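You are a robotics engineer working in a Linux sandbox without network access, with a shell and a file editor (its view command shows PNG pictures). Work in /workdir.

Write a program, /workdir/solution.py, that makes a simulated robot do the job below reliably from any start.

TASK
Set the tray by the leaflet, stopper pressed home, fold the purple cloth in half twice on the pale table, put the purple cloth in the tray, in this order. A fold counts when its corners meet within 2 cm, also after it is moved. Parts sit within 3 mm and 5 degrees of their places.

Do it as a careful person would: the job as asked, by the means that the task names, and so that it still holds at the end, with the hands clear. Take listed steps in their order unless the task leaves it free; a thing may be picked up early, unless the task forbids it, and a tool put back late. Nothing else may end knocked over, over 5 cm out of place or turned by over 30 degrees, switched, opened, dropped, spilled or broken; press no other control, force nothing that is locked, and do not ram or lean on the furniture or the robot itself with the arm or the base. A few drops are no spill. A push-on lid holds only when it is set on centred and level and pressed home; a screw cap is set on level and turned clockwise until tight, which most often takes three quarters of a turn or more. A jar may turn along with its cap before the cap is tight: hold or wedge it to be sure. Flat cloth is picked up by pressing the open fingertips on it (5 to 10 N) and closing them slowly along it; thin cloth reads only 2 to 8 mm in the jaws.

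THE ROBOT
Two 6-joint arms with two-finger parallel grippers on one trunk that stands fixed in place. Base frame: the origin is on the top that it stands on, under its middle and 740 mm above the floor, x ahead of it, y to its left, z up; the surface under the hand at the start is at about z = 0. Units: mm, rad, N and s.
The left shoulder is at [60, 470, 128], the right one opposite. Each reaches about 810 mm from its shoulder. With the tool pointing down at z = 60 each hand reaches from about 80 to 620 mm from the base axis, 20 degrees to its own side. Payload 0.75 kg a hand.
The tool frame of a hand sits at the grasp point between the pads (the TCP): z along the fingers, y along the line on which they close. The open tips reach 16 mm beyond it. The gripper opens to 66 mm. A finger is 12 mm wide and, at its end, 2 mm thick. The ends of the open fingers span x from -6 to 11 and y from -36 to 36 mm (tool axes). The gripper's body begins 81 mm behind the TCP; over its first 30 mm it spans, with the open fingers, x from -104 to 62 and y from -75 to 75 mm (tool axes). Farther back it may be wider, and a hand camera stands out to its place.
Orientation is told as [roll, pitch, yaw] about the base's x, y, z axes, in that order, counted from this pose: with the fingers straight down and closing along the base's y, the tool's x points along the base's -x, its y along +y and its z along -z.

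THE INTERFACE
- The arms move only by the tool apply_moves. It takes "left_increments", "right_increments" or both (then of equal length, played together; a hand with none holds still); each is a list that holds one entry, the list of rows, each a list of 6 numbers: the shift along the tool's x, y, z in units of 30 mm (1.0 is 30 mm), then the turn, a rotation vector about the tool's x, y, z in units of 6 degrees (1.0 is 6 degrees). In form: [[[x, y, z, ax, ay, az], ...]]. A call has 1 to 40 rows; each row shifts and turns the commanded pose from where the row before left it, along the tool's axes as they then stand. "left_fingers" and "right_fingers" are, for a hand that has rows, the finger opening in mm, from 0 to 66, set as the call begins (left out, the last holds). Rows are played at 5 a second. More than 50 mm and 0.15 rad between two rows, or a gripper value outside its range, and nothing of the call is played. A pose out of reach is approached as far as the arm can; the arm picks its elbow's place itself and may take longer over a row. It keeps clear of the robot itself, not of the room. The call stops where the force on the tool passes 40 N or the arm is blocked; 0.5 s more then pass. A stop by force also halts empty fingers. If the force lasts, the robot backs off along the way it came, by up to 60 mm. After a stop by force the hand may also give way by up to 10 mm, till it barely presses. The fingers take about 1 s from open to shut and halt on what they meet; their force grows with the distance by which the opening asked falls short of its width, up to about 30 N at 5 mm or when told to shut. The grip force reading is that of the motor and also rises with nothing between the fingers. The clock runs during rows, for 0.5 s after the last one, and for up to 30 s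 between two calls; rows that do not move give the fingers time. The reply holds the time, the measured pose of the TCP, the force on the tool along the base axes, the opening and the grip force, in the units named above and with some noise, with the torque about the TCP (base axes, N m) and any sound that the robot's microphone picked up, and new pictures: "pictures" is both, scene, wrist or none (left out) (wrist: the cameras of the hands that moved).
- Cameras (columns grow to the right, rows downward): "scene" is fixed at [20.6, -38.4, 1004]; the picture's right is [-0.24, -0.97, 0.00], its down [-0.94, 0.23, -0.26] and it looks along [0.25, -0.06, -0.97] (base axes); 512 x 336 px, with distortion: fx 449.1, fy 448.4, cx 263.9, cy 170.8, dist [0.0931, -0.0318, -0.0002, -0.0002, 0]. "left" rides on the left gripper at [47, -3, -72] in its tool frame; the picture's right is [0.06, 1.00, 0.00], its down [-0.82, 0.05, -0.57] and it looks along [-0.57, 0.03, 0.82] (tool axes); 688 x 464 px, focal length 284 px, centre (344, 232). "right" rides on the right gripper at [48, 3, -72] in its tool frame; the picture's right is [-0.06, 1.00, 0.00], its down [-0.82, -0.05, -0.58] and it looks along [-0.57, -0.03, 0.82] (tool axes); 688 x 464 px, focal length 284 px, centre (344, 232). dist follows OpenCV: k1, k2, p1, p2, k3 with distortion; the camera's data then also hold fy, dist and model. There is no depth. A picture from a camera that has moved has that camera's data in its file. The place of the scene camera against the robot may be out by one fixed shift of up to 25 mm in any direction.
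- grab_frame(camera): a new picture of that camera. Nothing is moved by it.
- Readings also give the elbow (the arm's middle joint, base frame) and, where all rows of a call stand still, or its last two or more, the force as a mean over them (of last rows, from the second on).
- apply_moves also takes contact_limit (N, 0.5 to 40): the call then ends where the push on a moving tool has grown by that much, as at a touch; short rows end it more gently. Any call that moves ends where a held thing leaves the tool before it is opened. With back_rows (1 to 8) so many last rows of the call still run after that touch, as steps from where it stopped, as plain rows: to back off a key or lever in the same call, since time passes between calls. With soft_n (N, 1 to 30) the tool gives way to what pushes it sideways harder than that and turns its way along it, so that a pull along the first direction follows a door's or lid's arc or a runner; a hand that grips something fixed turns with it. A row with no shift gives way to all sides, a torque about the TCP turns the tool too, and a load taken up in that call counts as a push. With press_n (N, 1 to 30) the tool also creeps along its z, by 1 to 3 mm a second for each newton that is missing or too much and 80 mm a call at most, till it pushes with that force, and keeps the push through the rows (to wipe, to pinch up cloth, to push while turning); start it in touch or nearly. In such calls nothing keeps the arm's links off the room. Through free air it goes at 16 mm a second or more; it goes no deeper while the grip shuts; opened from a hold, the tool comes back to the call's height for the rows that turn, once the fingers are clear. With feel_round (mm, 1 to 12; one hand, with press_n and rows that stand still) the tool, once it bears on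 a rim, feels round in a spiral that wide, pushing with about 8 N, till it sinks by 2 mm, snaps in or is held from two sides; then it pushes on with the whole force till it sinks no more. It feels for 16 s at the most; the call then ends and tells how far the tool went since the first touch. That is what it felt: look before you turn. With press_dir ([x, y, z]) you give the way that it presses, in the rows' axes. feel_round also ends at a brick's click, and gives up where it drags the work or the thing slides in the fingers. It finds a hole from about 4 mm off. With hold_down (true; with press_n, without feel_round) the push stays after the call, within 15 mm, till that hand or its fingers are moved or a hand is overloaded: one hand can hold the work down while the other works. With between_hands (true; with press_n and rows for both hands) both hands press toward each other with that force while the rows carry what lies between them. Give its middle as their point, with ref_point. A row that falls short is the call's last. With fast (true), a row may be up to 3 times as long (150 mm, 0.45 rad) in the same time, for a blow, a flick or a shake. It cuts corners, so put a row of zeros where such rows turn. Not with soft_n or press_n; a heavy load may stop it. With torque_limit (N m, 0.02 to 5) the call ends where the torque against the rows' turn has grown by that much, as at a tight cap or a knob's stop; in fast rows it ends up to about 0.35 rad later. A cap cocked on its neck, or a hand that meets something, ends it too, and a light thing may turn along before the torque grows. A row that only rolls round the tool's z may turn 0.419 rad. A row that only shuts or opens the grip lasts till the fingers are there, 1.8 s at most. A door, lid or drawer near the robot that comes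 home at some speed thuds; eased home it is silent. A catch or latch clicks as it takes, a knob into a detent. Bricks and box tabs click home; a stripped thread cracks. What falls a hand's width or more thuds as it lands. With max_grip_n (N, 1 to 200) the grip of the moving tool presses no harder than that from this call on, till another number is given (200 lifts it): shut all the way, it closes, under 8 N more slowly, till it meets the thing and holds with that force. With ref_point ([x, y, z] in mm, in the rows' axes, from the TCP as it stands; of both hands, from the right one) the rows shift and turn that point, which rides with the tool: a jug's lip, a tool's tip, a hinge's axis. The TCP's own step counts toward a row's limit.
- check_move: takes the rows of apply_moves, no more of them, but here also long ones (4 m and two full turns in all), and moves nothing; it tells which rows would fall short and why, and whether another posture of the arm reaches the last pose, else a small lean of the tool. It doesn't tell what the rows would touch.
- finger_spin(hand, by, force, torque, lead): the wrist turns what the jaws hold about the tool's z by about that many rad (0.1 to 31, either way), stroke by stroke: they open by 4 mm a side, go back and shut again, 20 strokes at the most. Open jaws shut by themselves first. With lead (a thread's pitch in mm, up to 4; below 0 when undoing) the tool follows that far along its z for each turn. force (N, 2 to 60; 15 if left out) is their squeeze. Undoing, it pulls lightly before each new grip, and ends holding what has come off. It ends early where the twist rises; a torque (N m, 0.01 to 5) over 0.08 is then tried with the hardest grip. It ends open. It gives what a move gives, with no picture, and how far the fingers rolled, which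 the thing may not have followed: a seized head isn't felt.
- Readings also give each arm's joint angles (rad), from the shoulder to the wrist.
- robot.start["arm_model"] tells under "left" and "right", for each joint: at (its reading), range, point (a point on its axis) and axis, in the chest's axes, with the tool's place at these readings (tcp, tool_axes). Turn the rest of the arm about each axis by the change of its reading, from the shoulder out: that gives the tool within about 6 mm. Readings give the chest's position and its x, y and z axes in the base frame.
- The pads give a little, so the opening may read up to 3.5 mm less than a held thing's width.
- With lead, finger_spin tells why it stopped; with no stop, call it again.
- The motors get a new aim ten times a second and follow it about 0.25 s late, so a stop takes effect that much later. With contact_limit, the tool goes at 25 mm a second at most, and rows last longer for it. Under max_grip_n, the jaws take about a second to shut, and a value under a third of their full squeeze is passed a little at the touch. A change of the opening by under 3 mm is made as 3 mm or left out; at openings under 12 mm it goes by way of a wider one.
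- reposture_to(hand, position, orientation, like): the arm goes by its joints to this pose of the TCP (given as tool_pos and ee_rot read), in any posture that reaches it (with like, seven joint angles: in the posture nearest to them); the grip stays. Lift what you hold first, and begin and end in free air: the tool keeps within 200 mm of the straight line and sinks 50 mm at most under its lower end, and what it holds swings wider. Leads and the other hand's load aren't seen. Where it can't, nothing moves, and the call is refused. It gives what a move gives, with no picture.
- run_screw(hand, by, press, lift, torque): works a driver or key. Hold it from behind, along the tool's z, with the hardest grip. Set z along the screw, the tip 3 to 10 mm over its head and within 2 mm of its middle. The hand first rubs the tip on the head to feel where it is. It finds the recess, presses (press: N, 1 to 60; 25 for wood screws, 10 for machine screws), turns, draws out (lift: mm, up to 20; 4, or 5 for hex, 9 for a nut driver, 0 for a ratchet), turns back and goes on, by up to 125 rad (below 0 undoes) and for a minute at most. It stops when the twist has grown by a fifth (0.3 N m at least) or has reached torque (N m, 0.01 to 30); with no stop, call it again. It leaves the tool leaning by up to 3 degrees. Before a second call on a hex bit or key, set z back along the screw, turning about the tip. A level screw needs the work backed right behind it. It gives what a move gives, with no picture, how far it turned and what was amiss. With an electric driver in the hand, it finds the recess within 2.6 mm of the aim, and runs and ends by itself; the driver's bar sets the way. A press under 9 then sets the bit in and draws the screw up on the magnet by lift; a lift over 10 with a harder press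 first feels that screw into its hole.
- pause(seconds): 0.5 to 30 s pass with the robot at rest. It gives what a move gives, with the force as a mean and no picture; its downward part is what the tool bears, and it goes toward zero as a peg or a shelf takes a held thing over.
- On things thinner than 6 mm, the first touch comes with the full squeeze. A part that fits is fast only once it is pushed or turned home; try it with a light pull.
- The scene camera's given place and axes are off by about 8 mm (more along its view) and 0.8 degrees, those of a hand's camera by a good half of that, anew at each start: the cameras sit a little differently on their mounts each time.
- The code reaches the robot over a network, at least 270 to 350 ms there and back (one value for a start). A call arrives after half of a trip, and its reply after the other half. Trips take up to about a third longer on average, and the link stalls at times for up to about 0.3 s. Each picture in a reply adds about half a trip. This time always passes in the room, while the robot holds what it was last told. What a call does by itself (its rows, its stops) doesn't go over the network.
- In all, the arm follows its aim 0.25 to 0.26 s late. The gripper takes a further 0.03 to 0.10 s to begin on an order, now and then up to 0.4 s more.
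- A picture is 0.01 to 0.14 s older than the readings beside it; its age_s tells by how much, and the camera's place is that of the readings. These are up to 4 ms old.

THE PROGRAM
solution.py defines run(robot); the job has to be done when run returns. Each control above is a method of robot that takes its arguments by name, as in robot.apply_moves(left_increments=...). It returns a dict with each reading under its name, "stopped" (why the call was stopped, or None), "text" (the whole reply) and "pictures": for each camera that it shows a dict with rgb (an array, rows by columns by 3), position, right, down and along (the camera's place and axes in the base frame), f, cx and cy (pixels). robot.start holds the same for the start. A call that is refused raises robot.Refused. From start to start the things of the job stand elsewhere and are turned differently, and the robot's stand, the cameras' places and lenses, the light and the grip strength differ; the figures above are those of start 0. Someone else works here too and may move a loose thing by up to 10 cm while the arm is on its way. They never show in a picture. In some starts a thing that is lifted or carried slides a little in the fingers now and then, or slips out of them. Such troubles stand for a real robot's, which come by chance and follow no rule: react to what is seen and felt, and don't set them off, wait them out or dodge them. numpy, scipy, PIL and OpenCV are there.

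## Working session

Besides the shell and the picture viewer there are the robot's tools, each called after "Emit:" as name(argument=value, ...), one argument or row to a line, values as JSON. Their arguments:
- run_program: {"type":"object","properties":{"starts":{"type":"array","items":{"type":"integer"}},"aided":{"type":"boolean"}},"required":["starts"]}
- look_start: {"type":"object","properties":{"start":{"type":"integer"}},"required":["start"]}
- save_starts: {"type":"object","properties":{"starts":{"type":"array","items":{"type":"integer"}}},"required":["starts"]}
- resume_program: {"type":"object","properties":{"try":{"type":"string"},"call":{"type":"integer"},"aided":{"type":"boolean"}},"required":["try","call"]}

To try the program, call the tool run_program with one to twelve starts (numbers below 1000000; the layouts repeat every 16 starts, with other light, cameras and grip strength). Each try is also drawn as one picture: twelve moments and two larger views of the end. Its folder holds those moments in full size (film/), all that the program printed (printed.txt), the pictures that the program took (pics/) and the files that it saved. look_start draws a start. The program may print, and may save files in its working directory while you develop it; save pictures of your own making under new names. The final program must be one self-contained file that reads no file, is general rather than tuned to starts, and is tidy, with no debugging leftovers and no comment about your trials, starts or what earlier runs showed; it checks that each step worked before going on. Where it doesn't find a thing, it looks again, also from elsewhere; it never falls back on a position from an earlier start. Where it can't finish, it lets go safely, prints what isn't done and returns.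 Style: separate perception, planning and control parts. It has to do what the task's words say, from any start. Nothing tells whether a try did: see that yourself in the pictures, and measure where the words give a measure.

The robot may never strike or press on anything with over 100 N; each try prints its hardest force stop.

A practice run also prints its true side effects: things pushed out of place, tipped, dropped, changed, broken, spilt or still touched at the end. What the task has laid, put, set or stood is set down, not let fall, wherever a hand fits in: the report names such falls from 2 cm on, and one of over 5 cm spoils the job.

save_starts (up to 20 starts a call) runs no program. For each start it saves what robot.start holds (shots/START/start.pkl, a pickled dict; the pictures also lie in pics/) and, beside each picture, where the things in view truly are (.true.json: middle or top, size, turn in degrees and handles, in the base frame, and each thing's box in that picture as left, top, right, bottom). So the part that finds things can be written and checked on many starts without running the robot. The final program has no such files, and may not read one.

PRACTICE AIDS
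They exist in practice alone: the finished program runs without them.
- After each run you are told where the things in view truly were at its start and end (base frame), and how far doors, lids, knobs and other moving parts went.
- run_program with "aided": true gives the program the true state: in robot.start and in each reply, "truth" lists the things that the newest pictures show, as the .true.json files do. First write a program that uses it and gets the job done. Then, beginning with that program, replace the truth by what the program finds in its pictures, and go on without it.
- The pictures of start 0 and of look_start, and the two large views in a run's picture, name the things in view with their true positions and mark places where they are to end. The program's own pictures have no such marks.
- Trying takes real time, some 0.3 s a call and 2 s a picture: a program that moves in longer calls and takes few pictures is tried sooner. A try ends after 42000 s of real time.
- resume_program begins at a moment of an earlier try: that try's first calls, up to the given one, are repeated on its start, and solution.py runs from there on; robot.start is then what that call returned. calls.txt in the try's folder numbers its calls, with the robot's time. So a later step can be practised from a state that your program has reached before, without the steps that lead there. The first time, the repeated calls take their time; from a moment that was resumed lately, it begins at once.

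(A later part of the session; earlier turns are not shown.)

```bash
cd /workdir && cat dev/s2.py | head -40; python3 dev/s2.py 104 | cut -c1-420
```

```text
import sys,glob,re,numpy as np
# one compact line per attempt
for d in sorted(glob.glob(f'/workdir/runs/{sys.argv[1]}*'),key=lambda d:int(d.split('start')[-1])):
    back=0; out='== '+d.split('/')[-1]
    for l in open(d+'/log.txt'):
        w=l.split()
        if len(w)<3: continue
        k=w[2]; c=np.array([[int(v) for v in m] for m in re.findall(r'\((-?\d+) (-?\d+) (-?\d+)\)',l)]); br=[[float(x) for x in b.split()] for b in re.findall(r'\[([-\d. ]+)\]',l)]
        if k=='laid': back=int(w[4]=='-1')
        if k=='SPREAD': out+=f'\n {w[0]} {w[1]} '
        elif k=='TRAY': out+=f' tray {w[0]} {w[1]}'
        elif k=='line': out+=f" {w[3][0].upper()}{np.argmax(c[:,1]*(1 if w[3]=='left' else -1)) if len(c) else ''}:{w[4]}"
        elif k=='flank': out+='f'
        elif k=='pair': out+=f' P{w[3]}{w[4]}'
        elif k=='laid': out+=f" LAY{w[3]}{'-' if w[4]=='-1' else ''}@{w[0]}" 
        elif k=='TIP': out+=' tip'+'/'.join(f'({b[0]:.0f},{b[1]:.0f},{b[2]:.0f})' for b in br)
        elif k=='grabbed': out+=f' grab{w[3]}'
        elif k=='bent' and br: out+=f'>({br[0][0]:.0f},{br[0][1]:.0f},{br[0][2]:.0f})'
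        elif k=='HEIGHT': out+=f' H{"-"*(w[4]=="-1")}{w[3]}/'+(str(c[np.argsort(c[:,0]*(-1 if w[4]=='-1' else 1))[:2 if np.ptp(c[:,0])>100 else 4],2].max()) if len(c) else '')
        elif k=='UNFOLD': out+=' UNFOLD\n   '
        elif k=='stroked': out+=' stroke'
        elif k=='opened' and br[1][0]>170 and float(l.split(']')[2].split()[1])>.35: out+=f' O({br[1][0]:.0f}x{br[1][1]:.0f} {br[2][1-back]:.0f},{br[2][2+back]:.0f})'
        elif k=='sheet': out+=f" S{w[3]}@{w[0]}(ex {br[1][0]:.0f},{br[1][1]:.0f} sup {l.split(']')[2].split()[1]} c{max(br[2]):.0f} s{max(br[3]):.1f} T{'/'.join(re.findall(r'[0-9]+',l.split('TRUE')[-1])) if 'TRUE' in l else ''})"
        elif k=='scooped': out+=f" scoop{w[3]}"
        elif k in('SETBACK','DONE'): out+=' !'+' '.join(w[2+(k=='SETBACK'):])[:48]+'!'
        elif k=='[stop]': out+=' [stop '+' '.join(w[3:])[:25]+']'
    print(out)
== 104_start162 tray 459 t=927
 469 t=962  L3:300 R1:378 [stop stopped in row 4 (left ha] P249mth= LAY0@533 O(254x290 2,2) LAY0@549 O(248x292 4,4) LAY1@566 S1@572(ex 6,-1 sup 0.878 c6 s4.5 T4/6/296) H5.74/7 H7.33/7 H5.89/6 LAY2@603 S2@608(ex 6,2 sup 0.96 c6 s2.7 T2/6/12) scoop2.4 S2@635(ex 2,2 sup 0.959 c4 s2.3 T1/7/11) !DONE TRUE pairs 1 7 max 11!
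== 104_start164 tray 139 t=305
 149 t=340  L2:303 R0:330 P278mth= LAY0@198 O(233x270 44,-2)
 204 t=513  L2:281 R0:277 R0:271 P218mtt R1:309 P199sth= R0:319 P216sht R3:370 !the left hand cannot pinch at [331. -52.]!
 334 t=925  R0:282 R0:289 L2:299 !the hands would meet!
 391 t=1113  R1:216 R1:227 L3:258 R1:293 P197shhx R2:368 P236sth= LAY0@488 O(235x280 17,2) stroke tip(-15,2,4)/(-20,2,1) O(234x280 15,2) LAY0@522 O(238x286 -2,15) stroke tip(-15,-6,11)/(-12,-4,10) grab1.7>(-5,-3,8) O(243x289 -1,17) LAY0-@563 O(250x290 17,-2) stroke tip(-16,-5,14)/(-19,-10,14) grab1.4>(-6,-14,14) O(251x289 14,-2) LAY0-@607 O(233x290 -1,11) tip(-10,6,4)/(-14,14,3) O(232x290 -0,11) LAY0@630 O(250x292 4,
== 104_start165 !there is no room to put the stopper down! !there is no room to put the stopper down! !there is no room to put the stopper down! !there is no room to put the stopper down! !there is no room to put the stopper down! !there is no room to put the stopper down! !there is no room to put the stopper down! !there is no room to put the stopper down! !there is no room to put the stopper down! !there is no room
== 104_start167 [stop stopped in row 5 (left ha] !a move was cut short: stopped in row 5 (left han! tray 237 t=594
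 247 t=629  L0:163 L0:194 R2:300 !the hands would meet!
 309 t=824  R3:236 R3:231 [stop stopped in row 4 (left ha] L0:283 L0:277 P154stt L1:285 L1:285 P217stt L0:325 P231sth= LAY0@437 O(217x275 9,18) stroke tip(-14,-6,13)/(-9,-7,15) grab0.8>(-3,-11,12) O(218x276 8,13) LAY0@483 O(238x288 24,0) stroke tip(-19,2,13)/(-29,5,19) grab1.6>(-14,6,12) O(237x288 10,-1) LAY0-@524 O(248x292 3,4) LAY0@542 O(253x292 19,5) stroke tip(-12,1,13)/(-19,2,17) grab1.2>(-11,1,14) O(255x292 10,
 647 t=1831  L2:298 R1:287 P172mhh= R0:207 R0:212 L3:233 L3:239 P124mtt L3:286 L3:274 P205mth= L2:291 P106mth= L1:188 L1:198 R2:188 R2:192 L3:221 L3:230 R2:302 P69mtt !no two corners of the cloth can be found!
== 104_start169 tray 198 t=403
 208 t=438  L3:269 L3:279 R1:298 P196mtt R0:328 P278shh= LAY0@315 O(190x281 34,2)
 321 t=758  L3:310 P287mhh= LAY0@362 O(212x290 23,3) stroke tip(-22,-19,4)/(-43,7,1) O(212x290 22,2) LAY0@399 O(240x292 0,8) LAY0-@418 O(238x291 20,4) stroke tip(-18,-3,16)/(-10,-1,19) grab1>(-0,-0,17) O(238x291 12,4) LAY0@463 O(250x292 1,20) stroke tip(-17,-11,-1)/(-36,-3,1) O(249x292 -0,19) LAY0@497 O(235x294 8,4) LAY0-@516 O(251x292 0,19) stroke tip(-14,3,10)/(-12,-3,13) O(251x292 1,12) LAY0@552 O(241x290 22,2) st
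 855 t=2083  R0:291 !the left hand cannot pinch at [324. -51.]!
== 104_start171 tray 480 t=970
 490 t=1006  !the cloth has slipped out of the fingers!
 2559 t=3717  R1:228 R1:249 L3:341 P267shh= LAY0@2612
== 104_start174 tray 256 t=487
 266 t=522  L2:288 R1:342 P258mhh= LAY0@318 O(246x289 3,1) LAY0@336 O(240x294 4,3) LAY1@355 S1@361(ex 6,-2 sup 0.891 c5 s3.2 T2/3/297) H1.37/2 H3.59/2 LAY2@384 S2@389(ex 5,1 sup 0.914 c8 s3.3 T5/6/10) scoop3.5 S2@416(ex 2,2 sup 0.948 c1 s2.8 T3/5/7) !DONE TRUE pairs 3 5 max 7!
== 104_start175 tray 241 t=572
 251 t=607  R2:360 P248sth= LAY0@294 O(237x290 33,12) stroke stroke tip(-42,19,19)/(-67,-0,1) tip(-7,-11,1)/(-6,-12,1) O(234x288 35,8) LAY0@342 O(232x292 0,10) O(232x292 2,11) LAY0-@369 O(240x294 38,2) stroke stroke tip(-21,1,26)/(-19,1,27) grab1.5>(-8,0,19) O(239x293 12,2) LAY0-@428 O(234x292 -2,7) LAY0@447 O(244x290 3,3) LAY0@463 O(245x294 4,7) LAY1@483 S1@489(ex 8,-4 sup 0.901 c8 s3.3 T9/14/299) H1.13/9 H11.4/9 H9
 524 t=1329  R2:239 R2:314 P207stt R2:311 P207sthx [stop stopped in row 6 (right h] R1:305 P229sht R2:276 R2:302 P199sht R3:262 R3:290 P216mhhx R0:230 R0:262 L3:295 P202sth= L2:368 P260mhh= LAY0@804 O(226x288 2,16) stroke tip(-18,-1,5)/(-27,1,1) O(225x286 1,17) LAY0@837 O(243x291 24,2) stroke tip(-25,13,10)/(-40,4,3) O(243x291 26,2) LAY0-@873
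```

```bash
cd /workdir && python3 dev/s2.py 104 | cut -c400-1500 | grep -v "no room" | grep . ; echo; head -c 5000 runs/104_start165/log.txt | cut -c1-200
```

```text
LAY0@630 O(250x292 4,2) LAY0@648 O(243x290 0,13) tip(-12,-5,7)/(-9,-2,8) O(243x291 1,13) LAY0@672 O(217x291 17,-2) stroke tip(-16,14,5)/(-20,2,1) O(217x290 19,-1) LAY0-@704 O(245x292 -0,16) stroke tip(-12,-3,4)/(-15,1,1) O(245x291 -1,10) LAY0-@737 O(243x290 15,-1) stroke tip(-14,-6,16)/(-17,-12,13) grab1.4>(-5,-12,18) O(241x290 14,0) LAY0@779 O(252x290 6,9) LAY0@795 O(232x294 8,1) LAY1@813 S1@819(ex 12,-10 sup 0.769 c7 s4.2 T16/21/299)
1,1,14) O(255x292 10,4) LAY0@585 O(243x291 3,3) LAY1@604 S1@610(ex 8,-3 sup 0.87 c7 s3.5 T8/11/300) H4.71/4 H7.26/4 H5.17/3 LAY2@642 S2@647(ex 2,24 sup 0.521 c25 s26.5 T11/68/116)
52 O(241x290 22,2) stroke tip(-23,13,3)/(-37,17,1) O(240x290 24,1) LAY0@588 O(246x292 5,12) tip(-12,-9,10)/(-17,-7,1) O(246x292 6,12) LAY0-@615 O(243x292 18,3) stroke tip(-16,-2,10)/(-8,-3,15) O(243x292 16,4) LAY0@650 O(252x292 3,20) stroke tip(-15,-10,-1)/(-33,-3,1) O(252x292 3,17) LAY0@690 O(234x291 18,6) stroke tip(-16,11,1)/(-27,11,1) O(233x290 17,6) LAY0-@726 O(249x292 2,16) stroke tip(-14,1,12)/(-12,-5,14) grab1.4>(-4,-5,8) O(250x292 3,6) [stop stopped in row 4 (right h] LAY0-@772 O(245x294 21,3) stroke tip(-15,3,12)/(-8,3,17) grab1.1>(3,5,11) O(246x294 8,3) LAY0@830 O(210x292 6,8) LAY0@849
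9) H1.13/9 H11.4/9 H9.2/7 LAY2@519 S2@524(ex 17,1 sup 0.751 c19 s8.5 T5/8/40)

9 t=29 cal True Leaflet(foot=np.float64(528.0), slant=np.float64(0.010000000000000231)) 404 [0.8 2.4]
9 t=29 found flask [236 308 17.8] tilt 90 sup 0.73 | err [2.4 -0.6 -0.2] 90
9 t=29 found stopper [308 184 18.6] tilt 2 sup 0.70 | err [1.7 -0.5 -2.4] 0
9 t=29 found bowl [448 -67 21.1] tilt 0 sup 0.60 | err [0.5 -2.5 0.1] 0
9 t=29 plan flask (left -1.87 36 False -1.74 [0.0 0.0 -1.0] [130 -100 17.7] 1.57)
13 t=73 seen left flask [236 308 18.0] tilt 92 sup 0.75 | err [1.8 -0.8 0.0] 90 last 0.736
19 t=83 gripped [-0.6 -0.3 -0.3] 34.6 33.6
20 t=85 held [-1.3 0.3 6.7] [-0.4 0.0 6.3] 0.738
22 t=95 held [-0.1 0.0 0.4] [0.0 0.0 -0.2] 0.73
26 t=102 lowered [-2.1 -1.3 -4.7] [0.6 -13.4 8.4] 34.6
27 t=102 pressedlook [1.5 0.2 -2.6] 0.67
33 t=115 check flask [127 -103 18.0] tilt 89 sup 0.74 | err [-0.4 0.9 0.0] 90 [-240 422 -26.0]
33 t=115 plan flask (right -2.83 36 False 0.849 [0.5 0.5 -0.7] [130 -40 36] 0)
37 t=138 seen right flask [128 -103 17.7] tilt 90 sup 0.72 | err [0.6 0.9 -0.3] 90 last 0.723
43 t=148 gripped [0.8 -0.8 -0.3] 34.4 33.1
44 t=150 held [2.4 -0.0 0.8] [-0.4 0.0 -0.4] 0.658
47 t=162 held [-0.1 -0.1 0.2] [0.1 -0.0 0.1] 0.638
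51 t=168 lowered [0.9 1.5 -3.7] [5.5 7.1 10.8] 34.4
52 t=168 pressedlook [0.0 0.1 0.0] 0.639
58 t=180 check flask [130 -38 36] tilt 0 sup 0.68 | err [0.3 0.1 0.0] 0 [-236 487 -8.0]
58 t=180 plan flask (right -0.242 36 False 1.31 [0.0 0.0 -1.0] [366 -525 44] 0)
60 t=189 seen right flask [131 -38 36] tilt 0 sup 0.69 | err [1.2 0.3 0.0] 0 last 0.703
67 t=200 gripped [1.7 0.6 -1.0] 33.7 32.4
68 t=202 held [0.2 -0.6 4.0] [-0.6 -0.0 0.0] 0.621
71 t=213 seat small ring [366 -524 10.0] tilt 0 sup 0.71 [-0.6 0.7 -3.0]
72 t=215 held [0.8 0.0 -0.7] [0.2 0.0 -0.0] 0.672
74 t=218 rim 6 [0.0 -0.2 6.6] 2.5
75 t=220 rim 3 [-0.8 -0.1 4.0] 3.8
76 t=221 lowered [0.4 -0.0 -0.4] [1.9 -0.7 11.9] 33.7
77 t=221 pressedlook [0.3 0.1 -0.6] 0.669
82 t=230 check flask [367 -524 41] tilt 0 sup 0.73 | err [-3.0 -1.6 -3.0] 0 [1.2 0.3 -0.0]
82 t=230 plan stopper (left -0.625 25 False -1.05 [0.0 -0.0 -1.0] [130 -40 11.0] 0)
86 t=240 seen left stopper [307 184 19.1] tilt 0 sup 0.69 | err [0.9 -0.5 -1.9] 0 last 0.681
93 t=251 gripped [0.3 0.3 -1.5] 23.1 33.2
94 t=252 held [-0.3 0.2 1.6] [-1.2 0.0 0.0] 0.51
96 t=258 held [-0.6 -0.2 0.4] [1.0 0.0 -0.0] 0.588
99 t=262 lowered [0.3 0.7 -3.5] [1.7 -1.9 10.1] 23.1
100 t=262 pressedlook [0.8 -0.0 -0.9] 0.579
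106 t=275 check stopper [130 -39 11.0] tilt 0 sup 0.55 | err [0.3 -0.9 0.0] 0 [-237 485 -67]
106 t=275 plan stopper (right -0.738 25 False -4.19 [0.0 0.0 -1.0] [367 -524 78] 0)
109 t=290 seen right stopper [130 -38 11.0] tilt 0 sup 0.32 | err [46 57 0.0] 180 last 0.0594
127 t=353 found stopper [84 -95 11.0] tilt 180 sup 0.56 | err [0.1 0.4 0.0] 180
127 t=353 found bowl [448 -67 21.1] tilt 0 sup 0.59 | err [0.6 -2.3 0.1] 0
127 t=353 plan stopper (left -4.44 25 False -2.36 [-0.5 -0.5 -0.7] [130 40 12.3] 1.57)
130 t=385 seen left stopper [84 -95 11.0] tilt 180 sup 0.51 | err [-0.4 -0.1 0.0] 180 last 0.523
135 t=394 gripped [-0.0 -1.0 1.2] 23.2 32.4
136 t=396 held [2.3 0.2 -1.3] [1.0 -0.0 -1.0] 0.665
136 t=396 SETBACK there is no room to put the stopper down
159 t=469 found stopper [84 -95 11.0] tilt 180 sup 0.57 | err [0.5 0.3 0.0] 180
159 t=469 found bowl [448 -67 21.4] tilt 1 sup 0.58 | err [1.3 -2.3 0.4] 0
159 t=469 plan stopper (left -4.44 25 False -2.36 [-0.5 -0.5 -0.7] [130 40 12.3] 1.57)
162 t=505 seen left stopper [83 -96 11.0] tilt 180 sup 0.52 | err [0.1 -0.8 -0.0] 180 last 0.53
168 t=515 gripped [-0.8 -0.5 0.3] 23.2 33
169 t=516 held [2.0 0.1 -1.7] [1.0 -0.0 -1.0] 0.658
169 t=516 SETBACK there is no room to put the stopper down
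192 t=590 found stopper [85 -95 11.0] tilt 180 sup 0.53 | err [0.5 0.6 0.0] 180
192 t=590 found bowl [447 -68 21.1] tilt 0 sup 0.62 | err [0.3 -2.6 0.1] 0
192 t=590 plan stopper (left -4.44 25 False -2.36 [-0.5 -0.5 -0.7] [130 40 12.3] 1.57)
195 t=624 seen left stopper [85 -97 11.0] tilt 180 sup 0.51 | err [0.1 -0.7 0.0] 180 last 0.495
200 t=632 gripped [-0.5 0.1 0.3] 23.2 33.1
201 t=634 held [1.5 0.1 -1.0] [1.0 0.0 -1.0] 0.653
201 t=634 SETBACK there is no room to put the stopper down
224 t=708 found stopper [84 -98 11.0] tilt 180 sup 0.57 | err [0.4 0.5 -0.0] 180
224 t=708 found bowl [448 -67 21.2] tilt 0 sup 0.60 | err [1.1 -2.1 0.2] 0
224 t=708 plan stopper (left -4.44 25 False -2.36 [-0.5 -0.5 -0.7] [130 40 12.3] 1.57)
227 t=743 seen left stopper [83 -99 11.0] tilt 180 sup 0.50 | err [-0.7 -0.6 -0.0] 180 last 0.526
233 t=753 gripped [-1.0 -1.0 0.9] 23.2 32.9
234 t=755 held [2.8 0.1 -0.8] [0.7 0.0 -0.7] 0.657
234 t=755 SETBACK there is no room to put the stopper down
1138 t=1960 found stopper [77 -107 11.0] tilt 180 sup 0.58 | err [0.2 0.6 -0.0] 180
1138 t=1960 found bowl [448 -68 21.1] tilt 0 sup 0.57 | err [0.6 -2.5 0.1] 0
1138 t=1960 plan stopper (left -4.44 25 False -2.36 [-0.5 -0.5 -0.7] [130 40 12.3] 1.57)
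1141 t=2000 seen left stopper [77 -108 11.0] tilt 180 sup 0.52 | err [0.0 -0.0 -0.0] 180 last 0.524
1149 t=2013 gripped [2.
```

```bash
cd /workdir && cat src/70_tray_work.py
```

```text
# =============================================================================
# Control: setting the tray
# =============================================================================

SURE = 0.42         # support from which a fit is believed
LOOSE = 11.0        # a part that has slid this far in the fingers is set down and taken anew


class TrayWork:
    """Puts flask, stopper and bowl in their places, as the leaflet shows them."""

    def __init__(self, crew, views):
        self.crew, self.rig, self.arms, self.room = crew, crew.rig, crew.arms, crew.room
        self.placed = set()         # the parts that a close look has shown in their seats
        self.misses = []            # the places where a close look did not show the part
        self.last_places = {}       # where each part has last been for certain
        self.stopper_tight = False
        self.cloth_moves = 0
        self.note_parts(views)

    # ---- finding -------------------------------------------------------------

    def note_part(self, views, shape):
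        """Records where the views show a part; if they do not show it, it is forgotten."""
        ghosts = [place for place in self.misses if self.missed(place) > 1]
        part = find_part(views, shape, self.room, ghosts, self.last_places.get(shape))
        if SEATS[shape] in RINGS or SEATS[shape] in self.placed:
            at_home = refit_upright(nearest_views(views, self.home(shape).centre), self.home(shape), 6)
            if at_home.support > max(SURE, part.support - 0.12 if part else 0):
                part = at_home
        self.room.parts.pop(shape, None)
        if part and part.support > 0.2:
            self.room.parts[shape] = part
        if part and part.support > 0.66:
            self.last_places[shape] = part.centre[:2]
        say("found", show(part))  #D

    def note_parts(self, views):
        for shape in SEATS:
            if shape in self.placed:
                self.room.parts[shape] = self.home(shape)
            else:
                self.note_part(views, shape)

    def look_again(self):
        """Surveys the table; from more places if a part has gone missing or does not show well."""
        for thorough in (True,) if self.misses else (False, True):
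            self.note_parts(self.crew.survey(thorough))
            if all(shape in self.placed or shape in self.room.parts and self.room.parts[shape].support > 0.5
                   for shape in SEATS):
                return

    def missed(self, place):
        return sum(dist(place, miss) < 25 for miss in self.misses)

    def home(self, shape):
        seat = self.room.parts[SEATS[shape]]
        foot = seat.top - 10 * UP if shape is STOPPER else seat.foot
        return Part(shape, foot + shape.height / 2 * UP)

    def is_seated(self, part):
        """Whether a part is seen upright in its seat."""
        if part.support < SURE or SEATS[part.shape] not in self.room.parts:
            return False
        off = part.centre - self.home(part.shape).centre
        aside, above, tilt = (5.0, 9.0, 0.25) if part.shape is STOPPER else (8.0, 6.0, 0.08)
        return np.hypot(*off[:2]) < aside and off[2] < above and part.tilt < tilt

    def note_close(self, part):
        """Records a part as a close look shows it."""
        self.room.parts[part.shape] = part
        self.placed.discard(part.shape)
        if part.support >= SURE:
            self.last_places[part.shape] = part.centre[:2]
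        if self.is_seated(part):
            self.placed.add(part.shape)

    # ---- taking and putting --------------------------------------------------

    def holds(self, hand, grasp):
        return abs(self.arms[hand].opening + 1.5 - grasp.width) < 4.5

    def keep_holding(self, hand, grasp):
        if not self.holds(hand, grasp):
            raise Setback("a part has slipped out of the fingers")

    def take(self, hand, part, grasp):
        """Grips and lifts a part. Returns it in tool axes, or None after noting where it is now."""
        arm, shape = self.arms[hand], part.shape
        self.crew.park(OTHER[hand])
        views = self.crew.inspect(hand, grasp.pose, opening=FULL_OPEN)
        seen = refit(views, part)
        if seen.support < 0.62:
            other = fit_any_way(views, shape, part.centre[:2], self.room.level(part.centre[:2]))
            seen = other if other.support > seen.support + 0.04 else seen
        say("seen", hand, show(seen), "last", refit(views[-1:], seen, 2).support)  #D
        if min(seen.support, refit(views[-1:], seen, 2).support) < SURE:
            self.misses.append(part.centre)
            self.look_again()
            return None
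        self.note_close(seen)
        if angle_between(seen.axis, part.axis) > 0.2 or shape in self.placed:
            return None
        pose = holding_pose(part.moved(grasp.pose.inverse()), seen, grasp.pose.R)
        near = backed_off(pose, min(shape.height / 2 + 18, 45))
        self.rig.move({hand: near}, fingers={hand: grasp.opening}, rest=2)
        self.rig.settle({hand: near}, 1.0, 3)
        self.rig.move({hand: pose}, step=8)
        if dist(arm.pose.p, pose.p) < 6:
            self.rig.settle({hand: pose}, 1.2, 2)
        if dist(arm.pose.p, pose.p) < 4:
            held = seen.moved(arm.pose.inverse())
            self.rig.fingers({hand: min(grasp.width + 4, grasp.opening)}, rows=1)
            self.rig.fingers({hand: 0})
            say("gripped", arm.pose.p - pose.p, arm.opening, arm.grip)  #D
            if self.holds(hand, grasp):
                self.rig.move({hand: arm.pose.shifted(25 * UP)}, step=10, pictures="wrist")
            if self.holds(hand, grasp):
                lifted = self.see_held(hand, Part(shape, held.centre * (1, 0, 1), unit(held.axis * (1, 0, 1))))
                if dist(lifted.centre, held.centre) < LOOSE:
                    return lifted
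                self.crew.press_down(hand, holding_pose(lifted, seen, arm.pose.R), 1.8)
        say("take failed", arm.pose.p - pose.p, arm.opening)  #D
        self.let_go(hand, grasp)
        self.check(hand, shape)
        return None

    def see_held(self, hand, held):
        """How a part sits in the fingers by now, from the picture of the last move."""
        seen = held_part(self.rig.picture(hand), held)
        keep(self.rig.picture(hand), "held"); say("held", seen.centre - held.centre, np.degrees(seen.axis - held.axis), seen.support)  #D
        return seen if seen.support > 0.3 else held

    def let_go(self, hand, grasp):
        arm = self.arms[hand]
        self.rig.fingers({hand: min(arm.opening + 8, grasp.opening)}, rows=2)
        self.rig.fingers({hand: grasp.opening}, rows=1)
        self.rig.move({hand: backed_off(arm.pose, 55)}, step=15)

    def past_rim(self, hand, pose, heights):
        """Lowers a held part to some heights over its seat; where it meets the rim, tries a little aside.

        Returns the pose in the seat that it was on the way to when it got through, or None.
        """
        arm = self.arms[hand]
        for shift in [(0, 0), *2.0 * along(pose.yaw + np.radians([0, 180, 60, 240, 120, 300]))]:
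            aim = pose.shifted(at(shift, 0))
            self.rig.move({hand: aim.shifted(14 * UP)}, step=4)
            self.rig.settle({hand: aim.shifted(14 * UP)}, 0.6)
            for height in heights:
                if self.rig.move({hand: aim.shifted(height * UP)}, step=4, touching=True):
                    return None
                say("rim", height, arm.pose.p - aim.p, arm.force[2])  #D
                if arm.pose.p[2] - aim.p[2] > height + 1.7:
                    break
            else:
                return aim
        return None

    def lower(self, hand, held, grasp, target, exactly):
        """Sets a held part down from just above a target until it bears.

        Returns the part in tool axes and how far short of the target it has stopped.
        """
        arm = self.arms[hand]
        for _ in range(3):
            self.keep_holding(hand, grasp)
            self.rig.move({hand: holding_pose(held, target, arm.pose.R).shifted(15 * UP)},
                          step=15, pictures="wrist")
            self.keep_holding(hand, grasp)
            before, held = held, self.see_held(hand, held)
            if dist(before.foot, held.foot) < 3:
                break
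        pose = holding_pose(held, target, arm.pose.R)
        if exactly:
            pose = self.past_rim(hand, pose, (6,) if held.shape is STOPPER else (6, 3))
            if pose is None:
                return held, np.inf
        else:
            self.rig.move({hand: pose.shifted(6 * UP)}, step=4)
        height = self.crew.press_down(hand, pose, 1.8)
        say("lowered", arm.pose.p - pose.p, arm.force, arm.opening)  #D
        pressed = held_part(self.rig.look(hand), held)
        say("pressedlook", pressed.foot - held.foot, pressed.support)  #D
        if held.shape is not STOPPER and pressed.support > SURE and dist(pressed.foot, held.foot) > 6:
            return pressed, dist(pressed.moved(arm.pose).foot, target.foot)
        return held, height

    def put_home(self, hand, held, grasp):
        """Tries to set a held part into its seat. Returns the part in tool axes, and the outcome."""
        arm, shape, kind, first = self.arms[hand], held.shape, SEATS[held.shape], held
        for _ in range(3):
            pose = placement(self.room, arm, held, self.home(shape), grasp.opening)[0]
            if pose is None or angle_between(pose.R[:, 2], -UP) > 0.7 or dist(held.centre, first.centre) > LOOSE:
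                break
            seat = refit_upright(self.crew.inspect(hand, pose, held=held), self.room.parts[kind], 14)
            say("seat", show(seat), seat.centre - self.room.parts[kind].centre)  #D
            self.keep_holding(hand, grasp)
            if seat.support < 0.56:
                self.placed.discard(kind)
                break
            self.room.parts[kind] = seat
            try:
                held, height = self.lower(hand, held, grasp, self.home(shape), True)
            except Setback:
                self.keep_holding(hand, grasp)
                height = np.inf
            if height < (7 if shape is STOPPER else 4) or self.snapped():
                return held, True
            self.rig.move({hand: arm.pose.shifted(15 * UP)}, step=8)
        return held, False

    def put_down(self, hand, held, grasp, targets):
        """Sets a held part on the table at the first target that the arm can reach."""
        arm = self.arms[hand]
        for target in targets:
            pose = placement(self.room, arm, held, target, grasp.opening)[0]
            if pose:
                self.crew.travel(hand, pose.shifted(25 * UP), held)
                return self.lower(hand, held, grasp, target, False)[0]
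        raise Setback(f"there is no room to put the {held.shape.name} down")

    def check(self, hand, shape):
        """Looks at a part from where the hand has drawn back to, and from one side."""
        arm = self.arms[hand]
        self.rig.fingers({hand: FULL_OPEN}, rows=2, pictures="wrist")
        views = [self.rig.picture(hand)]
        keep(views[0], "check")  #D
        stands = [Pose(arm.pose.apply((-20, aside, -15)), arm.pose.R) for aside in (50, -50)]
        views += [self.crew.look(hand, stand) for stand in stands if arm.margin(stand) > 0.05][:2]
        seen = refit(views, self.room.parts[shape])
        say("check", show(seen), seen.centre - self.home(shape).centre)  #D
        self.note_close(seen)
        if seen.support < SURE:
            self.misses.append(seen.centre)
            self.look_again()

    def snapped(self):
        """Whether the stopper has been heard to snap in since it was last taken."""
        self.stopper_tight |= any("snap" in sound for sound in self.rig.sounds)
        return self.stopper_tight

    # ---- the steps -----------------------------------------------------------

    def move_part(self, part, move):
        hand, grasp, shape = move.hand, move.grasp, part.shape
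        homeward = dist(move.target.centre, self.home(shape).centre) < 1
        held = self.take(hand, part, grasp)
        if not held:
            return
        if shape is STOPPER:
            self.rig.sounds, self.stopper_tight = [], False
        held, seated = self.put_home(hand, held, grasp) if homeward else (held, False)
        if not seated:
            spots = relay_spots(self.room, self.arms, shape)
            held = self.put_down(hand, held, grasp, [move.target] * (not homeward)
                                 + [Part.resting(shape, spot, 0) for spot in spots])
        self.room.parts[shape] = held.moved(self.arms[hand].pose)
        self.last_places[shape] = self.arms[hand].tips[:2]
        self.let_go(hand, grasp)
        if homeward and not seated:
            self.look_again()
        else:
            self.check(hand, shape)

    def press_stopper(self):
        """Presses the stopper with the shut finger tips, and feels whether it is home."""
        arm, top = self.arms["right"], self.room.parts[STOPPER].top
        pose = tips_at(top, hand_axes(arm.bearing(top)))
        self.crew.travel("right", pose.shifted(25 * UP), opening=8)
        self.rig.settle({"right": pose.shifted(8 * UP)})
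        self.crew.press_down("right", pose, 1.5)
        self.rig.press("right", 26)
        proud = arm.tips[2] - self.home(STOPPER).top[2]
        self.stopper_tight = self.snapped() or proud < 3.2
        say("pressed", arm.pose.p - pose.p, arm.force, proud, self.stopper_tight)  #D
        self.rig.move({"right": pose.shifted(55 * UP)}, step=10)
        self.check("right", STOPPER)

    def next_part(self):
        """The first part in the leaflet's order that is not yet in its place, or None."""
        return next((shape for shape in SEATS if shape not in self.placed
                     or shape is STOPPER and not self.snapped()), None)

    def under_cloth(self, part, move):
        """Whether the cloth hides a part, lies on it or is in the way of the fingers."""
        if not part:
            return True
        rim = part.centre[:2] + (part.shape.radius + 10) * along(np.linspace(0, 2 * np.pi, 16))
        around = np.mean(self.room.cloth.distance(at_level(rim, 3)) < 2)
        return around > 0.4 or around > 0 and (not move or move.grasp.in_cloth or move.merit < -2
                                               or part.support < 0.55 or self.missed(part.centre))

    def advance(self, shape, move_cloth):
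        """Does the next thing that a part needs."""
        if shape in self.placed:
            return self.press_stopper()
        part = self.room.parts.get(shape)
        move = part and plan_move(self.room, self.arms, part, self.home(shape))
        say("plan", shape.name, move and (move.hand, move.merit, move.grasp.width, move.grasp.in_cloth, move.grasp.pose.yaw, move.grasp.pose.R[:, 2], move.target.centre, move.target.tilt))  #D
        if self.under_cloth(part, move) and self.cloth_moves < 4:
            self.cloth_moves, self.misses = self.cloth_moves + 1, []
            move_cloth(part)
            self.look_again()
        elif move:
            try:
                self.move_part(part, move)
            except Setback:
                if self.arms[move.hand].shut:
                    self.last_places[shape] = self.arms[move.hand].tips[:2]
                raise
        else:
            self.misses += [part.centre] if part else []
            raise Setback(f"the {shape.name} cannot be " + ("taken" if part else "found"))

    def set_tray(self, move_cloth):
        """Works through the leaflet. `move_cloth` takes the cloth off a part."""
        if any(shape not in self.room.parts or self.room.parts[shape].support < 0.3 for shape in SEATS):
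            self.look_again()
        upset = False
        for _ in range(30):
            shape = self.next_part()
            if shape is None:
                return
            try:
                if upset:
                    self.crew.put_everything_down()
                    self.look_again()
                upset = False
                self.advance(shape, move_cloth)
            except Setback:
                say("SETBACK", sys.exc_info()[1])  #D
                upset = True
        raise Unfinished(f"the {shape.name} is not in its place")

    def confirm(self):
        """Whether a close look shows all three parts in their seats. Others are struck off."""
        middle = (self.room.parts[SMALL_RING].centre + self.room.parts[LARGE_RING].centre)[:2] / 2
        yaw, arm = self.room.tray.yaw, self.arms["right"]
        stands = [leaning(self.room, arm, at(middle - 75 * along(yaw + swerve), 150), hand_axes(yaw + swerve))
                  for swerve in (0.6, 0.0, -0.6)]
        views = [self.crew.look("right", stand, opening=FULL_OPEN) for stand in stands]
        for shape in SEATS:
            seen = refit_upright(views, self.home(shape), 8)
            say("confirm", show(seen), seen.centre - self.home(shape).centre)  #D
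            if seen.support < SURE:
                self.placed.discard(shape)
        return self.next_part() is None
```

```bash
cd /workdir && sed -n 1,257p src/40_planning.py
```

```text
# =============================================================================
# Planning: free space, routes, grasps and placements
# =============================================================================

SIDE = {"left": 1, "right": -1}
OTHER = {"left": "right", "right": "left"}


def box_points(xs, ys, zs, step=25.0):
    return lattice(*[np.linspace(a, b, int(np.ceil((b - a) / step)) + 1) for a, b in (xs, ys, zs)])


HAND_BODY = np.concatenate([box_points((-30, 30), (-75, 75), (-108, -81), 30),
                            box_points((-104, -30), (-23, 23), (-160, -100), 30),
                            box_points((35, 64), (-22, 22), (-110, -68), 30),
                            box_points((-35, 35), (-35, 35), (-230, -120), 70)])
FINGER = np.array([(x, y, z) for z, xs, thick in ((16, (-3, 9), 2), (6, (-4, 12), 8),
                                                  (-6, (-7, 15), 14), (-19, (-13, 16), 21),
                                                  (-32, (-19, 18), 29), (-55, (-30, 30), 29))
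                   for x in xs for y in (0, thick)], float)


def finger_points(opening):
    finger = FINGER + (0, opening / 2, 0)
    return np.concatenate([finger, finger * (1, -1, 1)])


def hand_points(opening):
    return np.concatenate([finger_points(opening), HAND_BODY])


def tips_at(point, axes):
    """The tool pose that puts the finger tips at a point."""
    return Pose(np.asarray(point, float) - axes @ TIPS, axes)


def backed_off(pose, by):
    return pose.shifted(-by * pose.R[:, 2])


@dataclass
class Room:
    """What is known to be on the table."""
    leaflet: Leaflet
    tray: Slab = None
    board: Slab = None
    shirt: Heap = None
    cloth: Heap = None
    parts: dict = field(default_factory=dict)

    def clearance(self, points, but=(), board=True):
        """The distance of points from everything that a hand must not push, except the table."""
        pole = np.hypot(points[..., 0], points[..., 1]) - np.where(points[..., 2] < 110, 48, 28)
        things = [self.leaflet, board and self.board, self.shirt]
        things += [part for shape, part in self.parts.items() if shape not in but]
        return np.min([pole, self.tray_distance(points)]
                      + [thing.distance(points) for thing in things if thing], axis=0)

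    def tray_distance(self, points):
        """The distance of points from the tray's walls and floor."""
        wells = self.compartment, Slab((84, 198, TRAY_FLOOR), self.tray.point(102, 0), self.tray.yaw)
        within, z = -np.min([well.aside(points) for well in wells], axis=0), points[..., 2]
        to_wall = np.hypot(within, np.maximum(z - self.tray.size[2], 0))
        return np.where(within > 0, np.minimum(to_wall, z - TRAY_FLOOR + 2), self.tray.distance(points))

    @property
    def compartment(self):
        """The tray's large compartment, which is for the cloth."""
        return Slab((198, 198, TRAY_FLOOR), self.tray.point(-45, 0), self.tray.yaw)

    def may_hold(self, points):
        """Whether a part can be at these points."""
        return ((self.leaflet.distance(points) > 5) & (np.hypot(*points.T[:2]) > 58)
                & (self.shirt.distance(points) > -1))

    def level(self, xy):
        """The height of the surface that a part at xy rests on."""
        return max(BOARD_TOP * (self.board.aside(xy) < 0), TRAY_FLOOR * (self.tray.aside(xy) < 0))

    def free_spots(self, xs, ys, but=(), cloth=True):
        """Places on the table with their distance from the nearest thing."""
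        spots = lattice(np.arange(*xs, 20.0), np.arange(*ys, 20.0))
        room = self.clearance(at_level(spots, 8), but)
        if cloth and self.cloth:
            room = np.minimum(room, self.cloth.distance(at_level(spots, 8)))
        return spots, room


def pose_merit(room, arm, pose, opening, but, approach=60):
    """Rates a hand's pose and the straight way into it: 0 is ideal, None is not possible."""
    margin = min(arm.margin(pose), arm.margin(backed_off(pose, approach)))
    if margin < 0.09:
        return None
    fingers, body = pose.apply(finger_points(opening)), pose.apply(HAND_BODY)
    gap = min(room.clearance(fingers, but).min() + 4, fingers[:, 2].min() + 6,
              room.clearance(body, but).min() - 4, body[:, 2].min() - 4)
    if gap < 7:
        return None
    lean, twist = angle_between(pose.R[:, 2], -UP), abs(wrap(pose.yaw - arm.bearing(pose.p)))
    return min(gap - 22, 0) / 15 + 3 * min(margin - 0.25, 0) - lean - lean ** 2 / 2 - 0.08 * twist


@dataclass
class Grasp:
    pose: Pose
    width: float
    opening: float
    merit: float
    in_cloth: bool


def holds_on(part):
    """Where a part may be held: height on its axis, reach of the tips beyond that, and a penalty.

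    A stopper that stands free on its plug tips over unless the pads cover all of its cap.
    """
    if part.shape is STOPPER and part.tilt > 2.4:
        return [(14, 3.5, 0.0)]
    if part.shape is STOPPER:
        return [(16.5, 8.5 if part.tilt < 0.3 and part.foot[2] < 5 else 3.5, 0.0)]
    return {FLASK: [(33, 8, 0.0), (66, 5, 1.0)] + [(33, 0, 2.5)] * (part.tilt > 1),
            BOWL: [(37, 10, 0.0), (34, 2, 1.0)]}[part.shape]


def grasps(room, arm, part):
    """The ways in which an arm can take a part across its axis, the best first."""
    if abs(part.axis[2]) > 0.7:
        closings = unit(np.cross(at_level(along(np.radians(np.arange(0, 360, 15))), 0), part.axis))
        leans = (0, -0.2, 0.2, -0.4, 0.4, 0.6) if part.axis[2] > 0 else (0, -0.85, -0.78, 0.78, 0.85)
        upright = part.axis * np.sign(part.axis[2])
    else:
        closings = unit(np.cross(UP, part.axis)) * [[1], [-1]]
        leans, upright = np.arange(-0.9, 0.91, 0.15), UP
    found = []
    for (height, depth, penalty), y, lean in itertools.product(holds_on(part), closings, leans):
        z = turn(lean * y) @ -upright
        pose = tips_at(part.point(height) + depth * z, np.c_[np.cross(y, z), y, z])
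        width = 2 * float(part.shape.radius_at(height))
        for play, risk in ((20, 0.0), (7, 2.0)):
            opening = min(width + play, FULL_OPEN)
            merit = pose_merit(room, arm, pose, opening, [part.shape])
            if merit is not None:
                gap = room.cloth.distance(pose.apply(finger_points(opening))).min()
                nearness = ramp(gap, 15, 0) * (1 + max(65 - pose.p[2], 0) / 12)
                found.append(Grasp(pose, width, opening, merit - penalty - risk - nearness, gap < 4))
                break
    return sorted(found, key=lambda grasp: -grasp.merit)


def holding_pose(held, target, axes):
    """The tool pose nearest to `axes` that brings a held part (in tool axes) to a target."""
    axes = swing(axes @ held.axis, target.axis) @ axes
    return Pose(target.foot - axes @ held.foot, axes)


def placement(room, arm, held, target, opening):
    """The best tool pose for setting a held part down at a target, and its merit."""
    best, best_merit, but = None, -np.inf, [held.shape, SEATS[held.shape]]
    first = holding_pose(held, target, TOOL_DOWN).R
    for spin in np.radians(np.arange(0, 360, 15)):
        pose = holding_pose(held, target, turn(spin * target.axis) @ first)
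        merit = pose_merit(room, arm, pose, opening, but) if abs(pose.R[2, 1]) < 0.3 else None
        if merit is not None and merit > best_merit and arm.margin(pose.shifted(90 * UP)) > 0.06:
            best, best_merit = pose, merit
    return best, best_merit


def relay_spots(room, arms, shape):
    """A few free places on the table that both arms reach, the best first."""
    spots, gaps = room.free_spots((130, 460), (-140, 101), [shape])
    far = np.max([np.linalg.norm(spots - arm.chain.shoulder[:2], axis=1) for arm in arms.values()], 0)
    chosen = []
    for k in np.argsort(0.7 * np.maximum(far - 520, 0) - np.minimum(gaps, 105)):
        if gaps[k] > shape.radius + 15 and all(dist(spots[k], other) > 55 for other in chosen):
            chosen.append(spots[k])
    return chosen[:3]


@dataclass
class Move:
    hand: str
    grasp: Grasp
    target: Part
    merit: float


def best_move(room, arms, part, targets, hands=HANDS, steepest=np.pi):
    """The best way to take a part and set it down at one of the targets, or None."""
    choices = [(hand, grasp) for hand in hands for grasp in grasps(room, arms[hand], part)
               if angle_between(grasp.pose.R[:, 2], -part.axis) < steepest]
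    choices.sort(key=lambda choice: -choice[1].merit)
    best = None
    for (hand, grasp), target in itertools.product(choices[:110], targets):
        if best and grasp.merit < best.merit + 0.3:
            break
        pose, merit = placement(room, arms[hand], part.moved(grasp.pose.inverse()), target,
                                grasp.opening)
        if pose and (not best or grasp.merit + merit > best.merit + 0.15):
            best = Move(hand, grasp, target, grasp.merit + merit)
    return best


def plan_move(room, arms, part, home):
    """The next move that brings a part nearer to its home, or None.

    Only the right arm reaches the tray. A part that it cannot take from above is first stood up
    between the arms; failing that, it is laid there in a way that lets it be stood up; failing
    that, it is only shifted to where there is room to lay it.
    """
    spots = relay_spots(room, arms, part.shape)
    standing = [Part.resting(part.shape, spot, 0) for spot in spots]
    direct = best_move(room, arms, part, [home], ["right"], 0.45)
    relay = best_move(room, arms, part, standing)
    if direct and (not relay or direct.grasp.merit > relay.grasp.merit - 1.0):
        return direct
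    if relay:
        return relay
    lying = [Part.resting(part.shape, spot, 0, at(along(angle), 0))
             for spot in spots for angle in np.radians([-130, -90, -50, 50, 90, 130])]
    sequels = [best_move(room, arms, target, standing[:1]) for target in lying]
    order = sorted((-sequel.merit, k) for k, sequel in enumerate(sequels) if sequel)

    def laying(source):
        return next(filter(None, (best_move(room, arms, source, [lying[k]]) for _, k in order)), None)

    shifted = (Part.resting(part.shape, spot, 0, part.axis) for spot in spots)
    return laying(part) or best_move(room, arms, part, list(filter(laying, shifted)))


def between(arm, a, b, share):
    """A pose on the straight line from a to b, and the angle between the two.

    The hand turns the way round that its wrist allows.
    """
    roll = 0.0
    qa, qb = arm.joints_for(a), arm.joints_for(b)
    if qa is not None and qb is not None:
        roll = (qb - qa)[5] * arm.chain.signs[5] - (qb - qa)[0] * arm.chain.signs[0]
    tilt = turn_vector(b.R @ turn(-roll * UP) @ a.R.T)
    pose = Pose(a.p + share * (b.p - a.p), turn(share * tilt) @ a.R @ turn(share * roll * UP))
    return pose, abs(roll) + np.linalg.norm(tilt)


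def raised(arm, pose, level):
    """The pose lifted to a level, and drawn toward the shoulder if the arm is too short for that."""
    inward = -at(along(arm.bearing(pose.p)), 0)
    lifted = [pose.shifted(max(level - pose.p[2], 0) * UP + pull * inward) for pull in range(0, 120, 15)]
    return next((pose for pose in lifted if arm.margin(pose) > 0.05), pose)


def sweep(arm, a, b):
    """Poses from a to b that lie on a straight line in the joint angles."""
    qa, qb = arm.joints_for(a) + arm.offsets, arm.joints_for(b) + arm.offsets
    count = int(max(dist(a.p, b.p) / 32, np.abs(qb - qa).sum() / 0.2, between(arm, a, b, 1)[1] / 0.11))
    return [arm.chain.forward(q) for q in np.linspace(qa, qb, count + 2)[1:]]
```

```bash
cd /workdir && for r in 165 171; do echo == $r; sed -n '/^234 \|^490 /,+3p' runs/104_start$r/log.txt | cut -c1-160 | head -12; done; grep -n -A12 "^490 " runs/104_start171/log.txt | cut -c1-170 | tail -9; sed -n '234,240p;1100,1103p' runs/104_start165/calls.txt; echo; sed -n '500,512p;2540,2545p' runs/104_start171/calls.txt; ls runs/104_start171/*.pkl runs/104_start171/*.txt runs/104_start171/*.json 2>/dev/null
```

```text
== 165
234 t=755 held [2.8 0.1 -0.8] [0.7 0.0 -0.7] 0.657
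234 t=755 SETBACK there is no room to put the stopper down
1138 t=1960 found stopper [77 -107 11.0] tilt 180 sup 0.58 | err [0.2 0.6 -0.0] 180
1138 t=1960 found bowl [448 -68 21.1] tilt 0 sup 0.57 | err [0.6 -2.5 0.1] 0
== 171
490 t=1006 SPREAD 1 left [330 195] True 90 cloth (363 110 1) (337 -11 1) (326 122 30) (320 204 3) open 0.24 top 57
499 t=1031 pinch (left) 40 (([-0.7 -2.1 2.0] 9)) 3.8 (1.6) (1.6)
500 t=1036 holding ((left 1.6 33))
501 t=1043 holding ((left 0.9 33.1))
154-501 t=1043 SETBACK the cloth has slipped out of the fingers
155-2559 t=3717 SPREAD 2 right [267 -31] True 89 cloth (238 98 1) (225 -14 1) (232 114 1) (279 96 23) open 0.18 top 47
156-2568 t=3741 pinch (right) 40 (([0.6 1.5 4.0] 7.3)) 3.8 (2.5) (2.5)
157-2569 t=3746 holding ((right 2.2 33.1))
158-2570 t=3753 holding ((right 2.2 32.9))
159-2571 t=3758 angles [110 80]
160-2571 t=3758 angles [86 62]
161-2571 t=3758 angles [104 74]
162-2571 t=3758 line right 228 cloth (265 -169 1) (212 -304 22) (268 -98 6) (169 -140 7) open 0.23 top 72
234 755.1 s apply_moves
235 756.8 s apply_moves
236 758.3 s apply_moves
237 759.8 s apply_moves
238 761.0 s apply_moves
239 762.4 s apply_moves
240 763.6 s apply_moves
1100 1866.5 s apply_moves
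1101 1867.9 s apply_moves
1102 1869.1 s apply_moves
1103 1870.4 s apply_moves

500 1035.9 s apply_moves
501 1043.2 s apply_moves
502 1051.9 s apply_moves
503 1053.4 s apply_moves
504 1054.9 s apply_moves
505 1056.4 s apply_moves
506 1057.8 s apply_moves
507 1059.2 s apply_moves
508 1060.4 s apply_moves
509 1061.7 s apply_moves
510 1063.0 s apply_moves
511 1064.3 s apply_moves
512 1065.6 s apply_moves
2540 3669.8 s apply_moves
2541 3671.1 s apply_moves
2542 3672.3 s apply_moves
2543 3673.6 s apply_moves
2544 3674.9 s apply_moves
2545 3676.2 s apply_moves
runs/104_start171/cal.pkl
runs/104_start171/calls.txt
runs/104_start171/log.txt
runs/104_start171/printed.txt
runs/104_start171/room.pkl
runs/104_start171/views.pkl
```

```bash
cd /workdir; for r in 164 167; do grep -B7 "would meet" runs/104_start$r/log.txt | cut -c1-170; done
```

```text
362 t=1027 angles [133 128]
362 t=1027 angles [112 96]
362 t=1027 line left 299 cloth (179 45 1) (263 68 1) (246 272 68) (238 146 18) open 0.31 top 68
362 t=1027 hem [1.4 -2.0 -4.0 -3.5 -2.6 -3.7 -6.2 -9.0 -12.5 -16.0 -19.4] [-12.7]
368 t=1042 pinch (right) 40 (([0.0 1.4 4.2] 15.9)) 7.8 (3.8) (2)
369 t=1046 holding ((left 2 33.4) (right 2 7.7))
370 t=1054 holding ((left 2 32.7) (right 2 6.9))
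372 t=1058 SETBACK the hands would meet
277 t=732 angles [139 87]
277 t=732 angles [94 77]
277 t=732 line right 300 cloth (228 8 4) (298 -62 18) (223 -312 53) (229 -216 9) open 0.28 top 65
277 t=732 hem [-1.5 -3.4 -6.0 -8.9 -12.4 -15.7 -18.9 -21.8 -25.0 -28.0 -31] [-3.8]
285 t=750 pinch (left) 40 (([0.1 0.4 0.7] 7.7)) 8 (3.5) (2.3)
286 t=754 holding ((right 1.6 33.1) (left 2.3 32.6))
287 t=762 holding ((right 1.6 32.9) (left 2.3 33.1))
289 t=766 SETBACK the hands would meet
```

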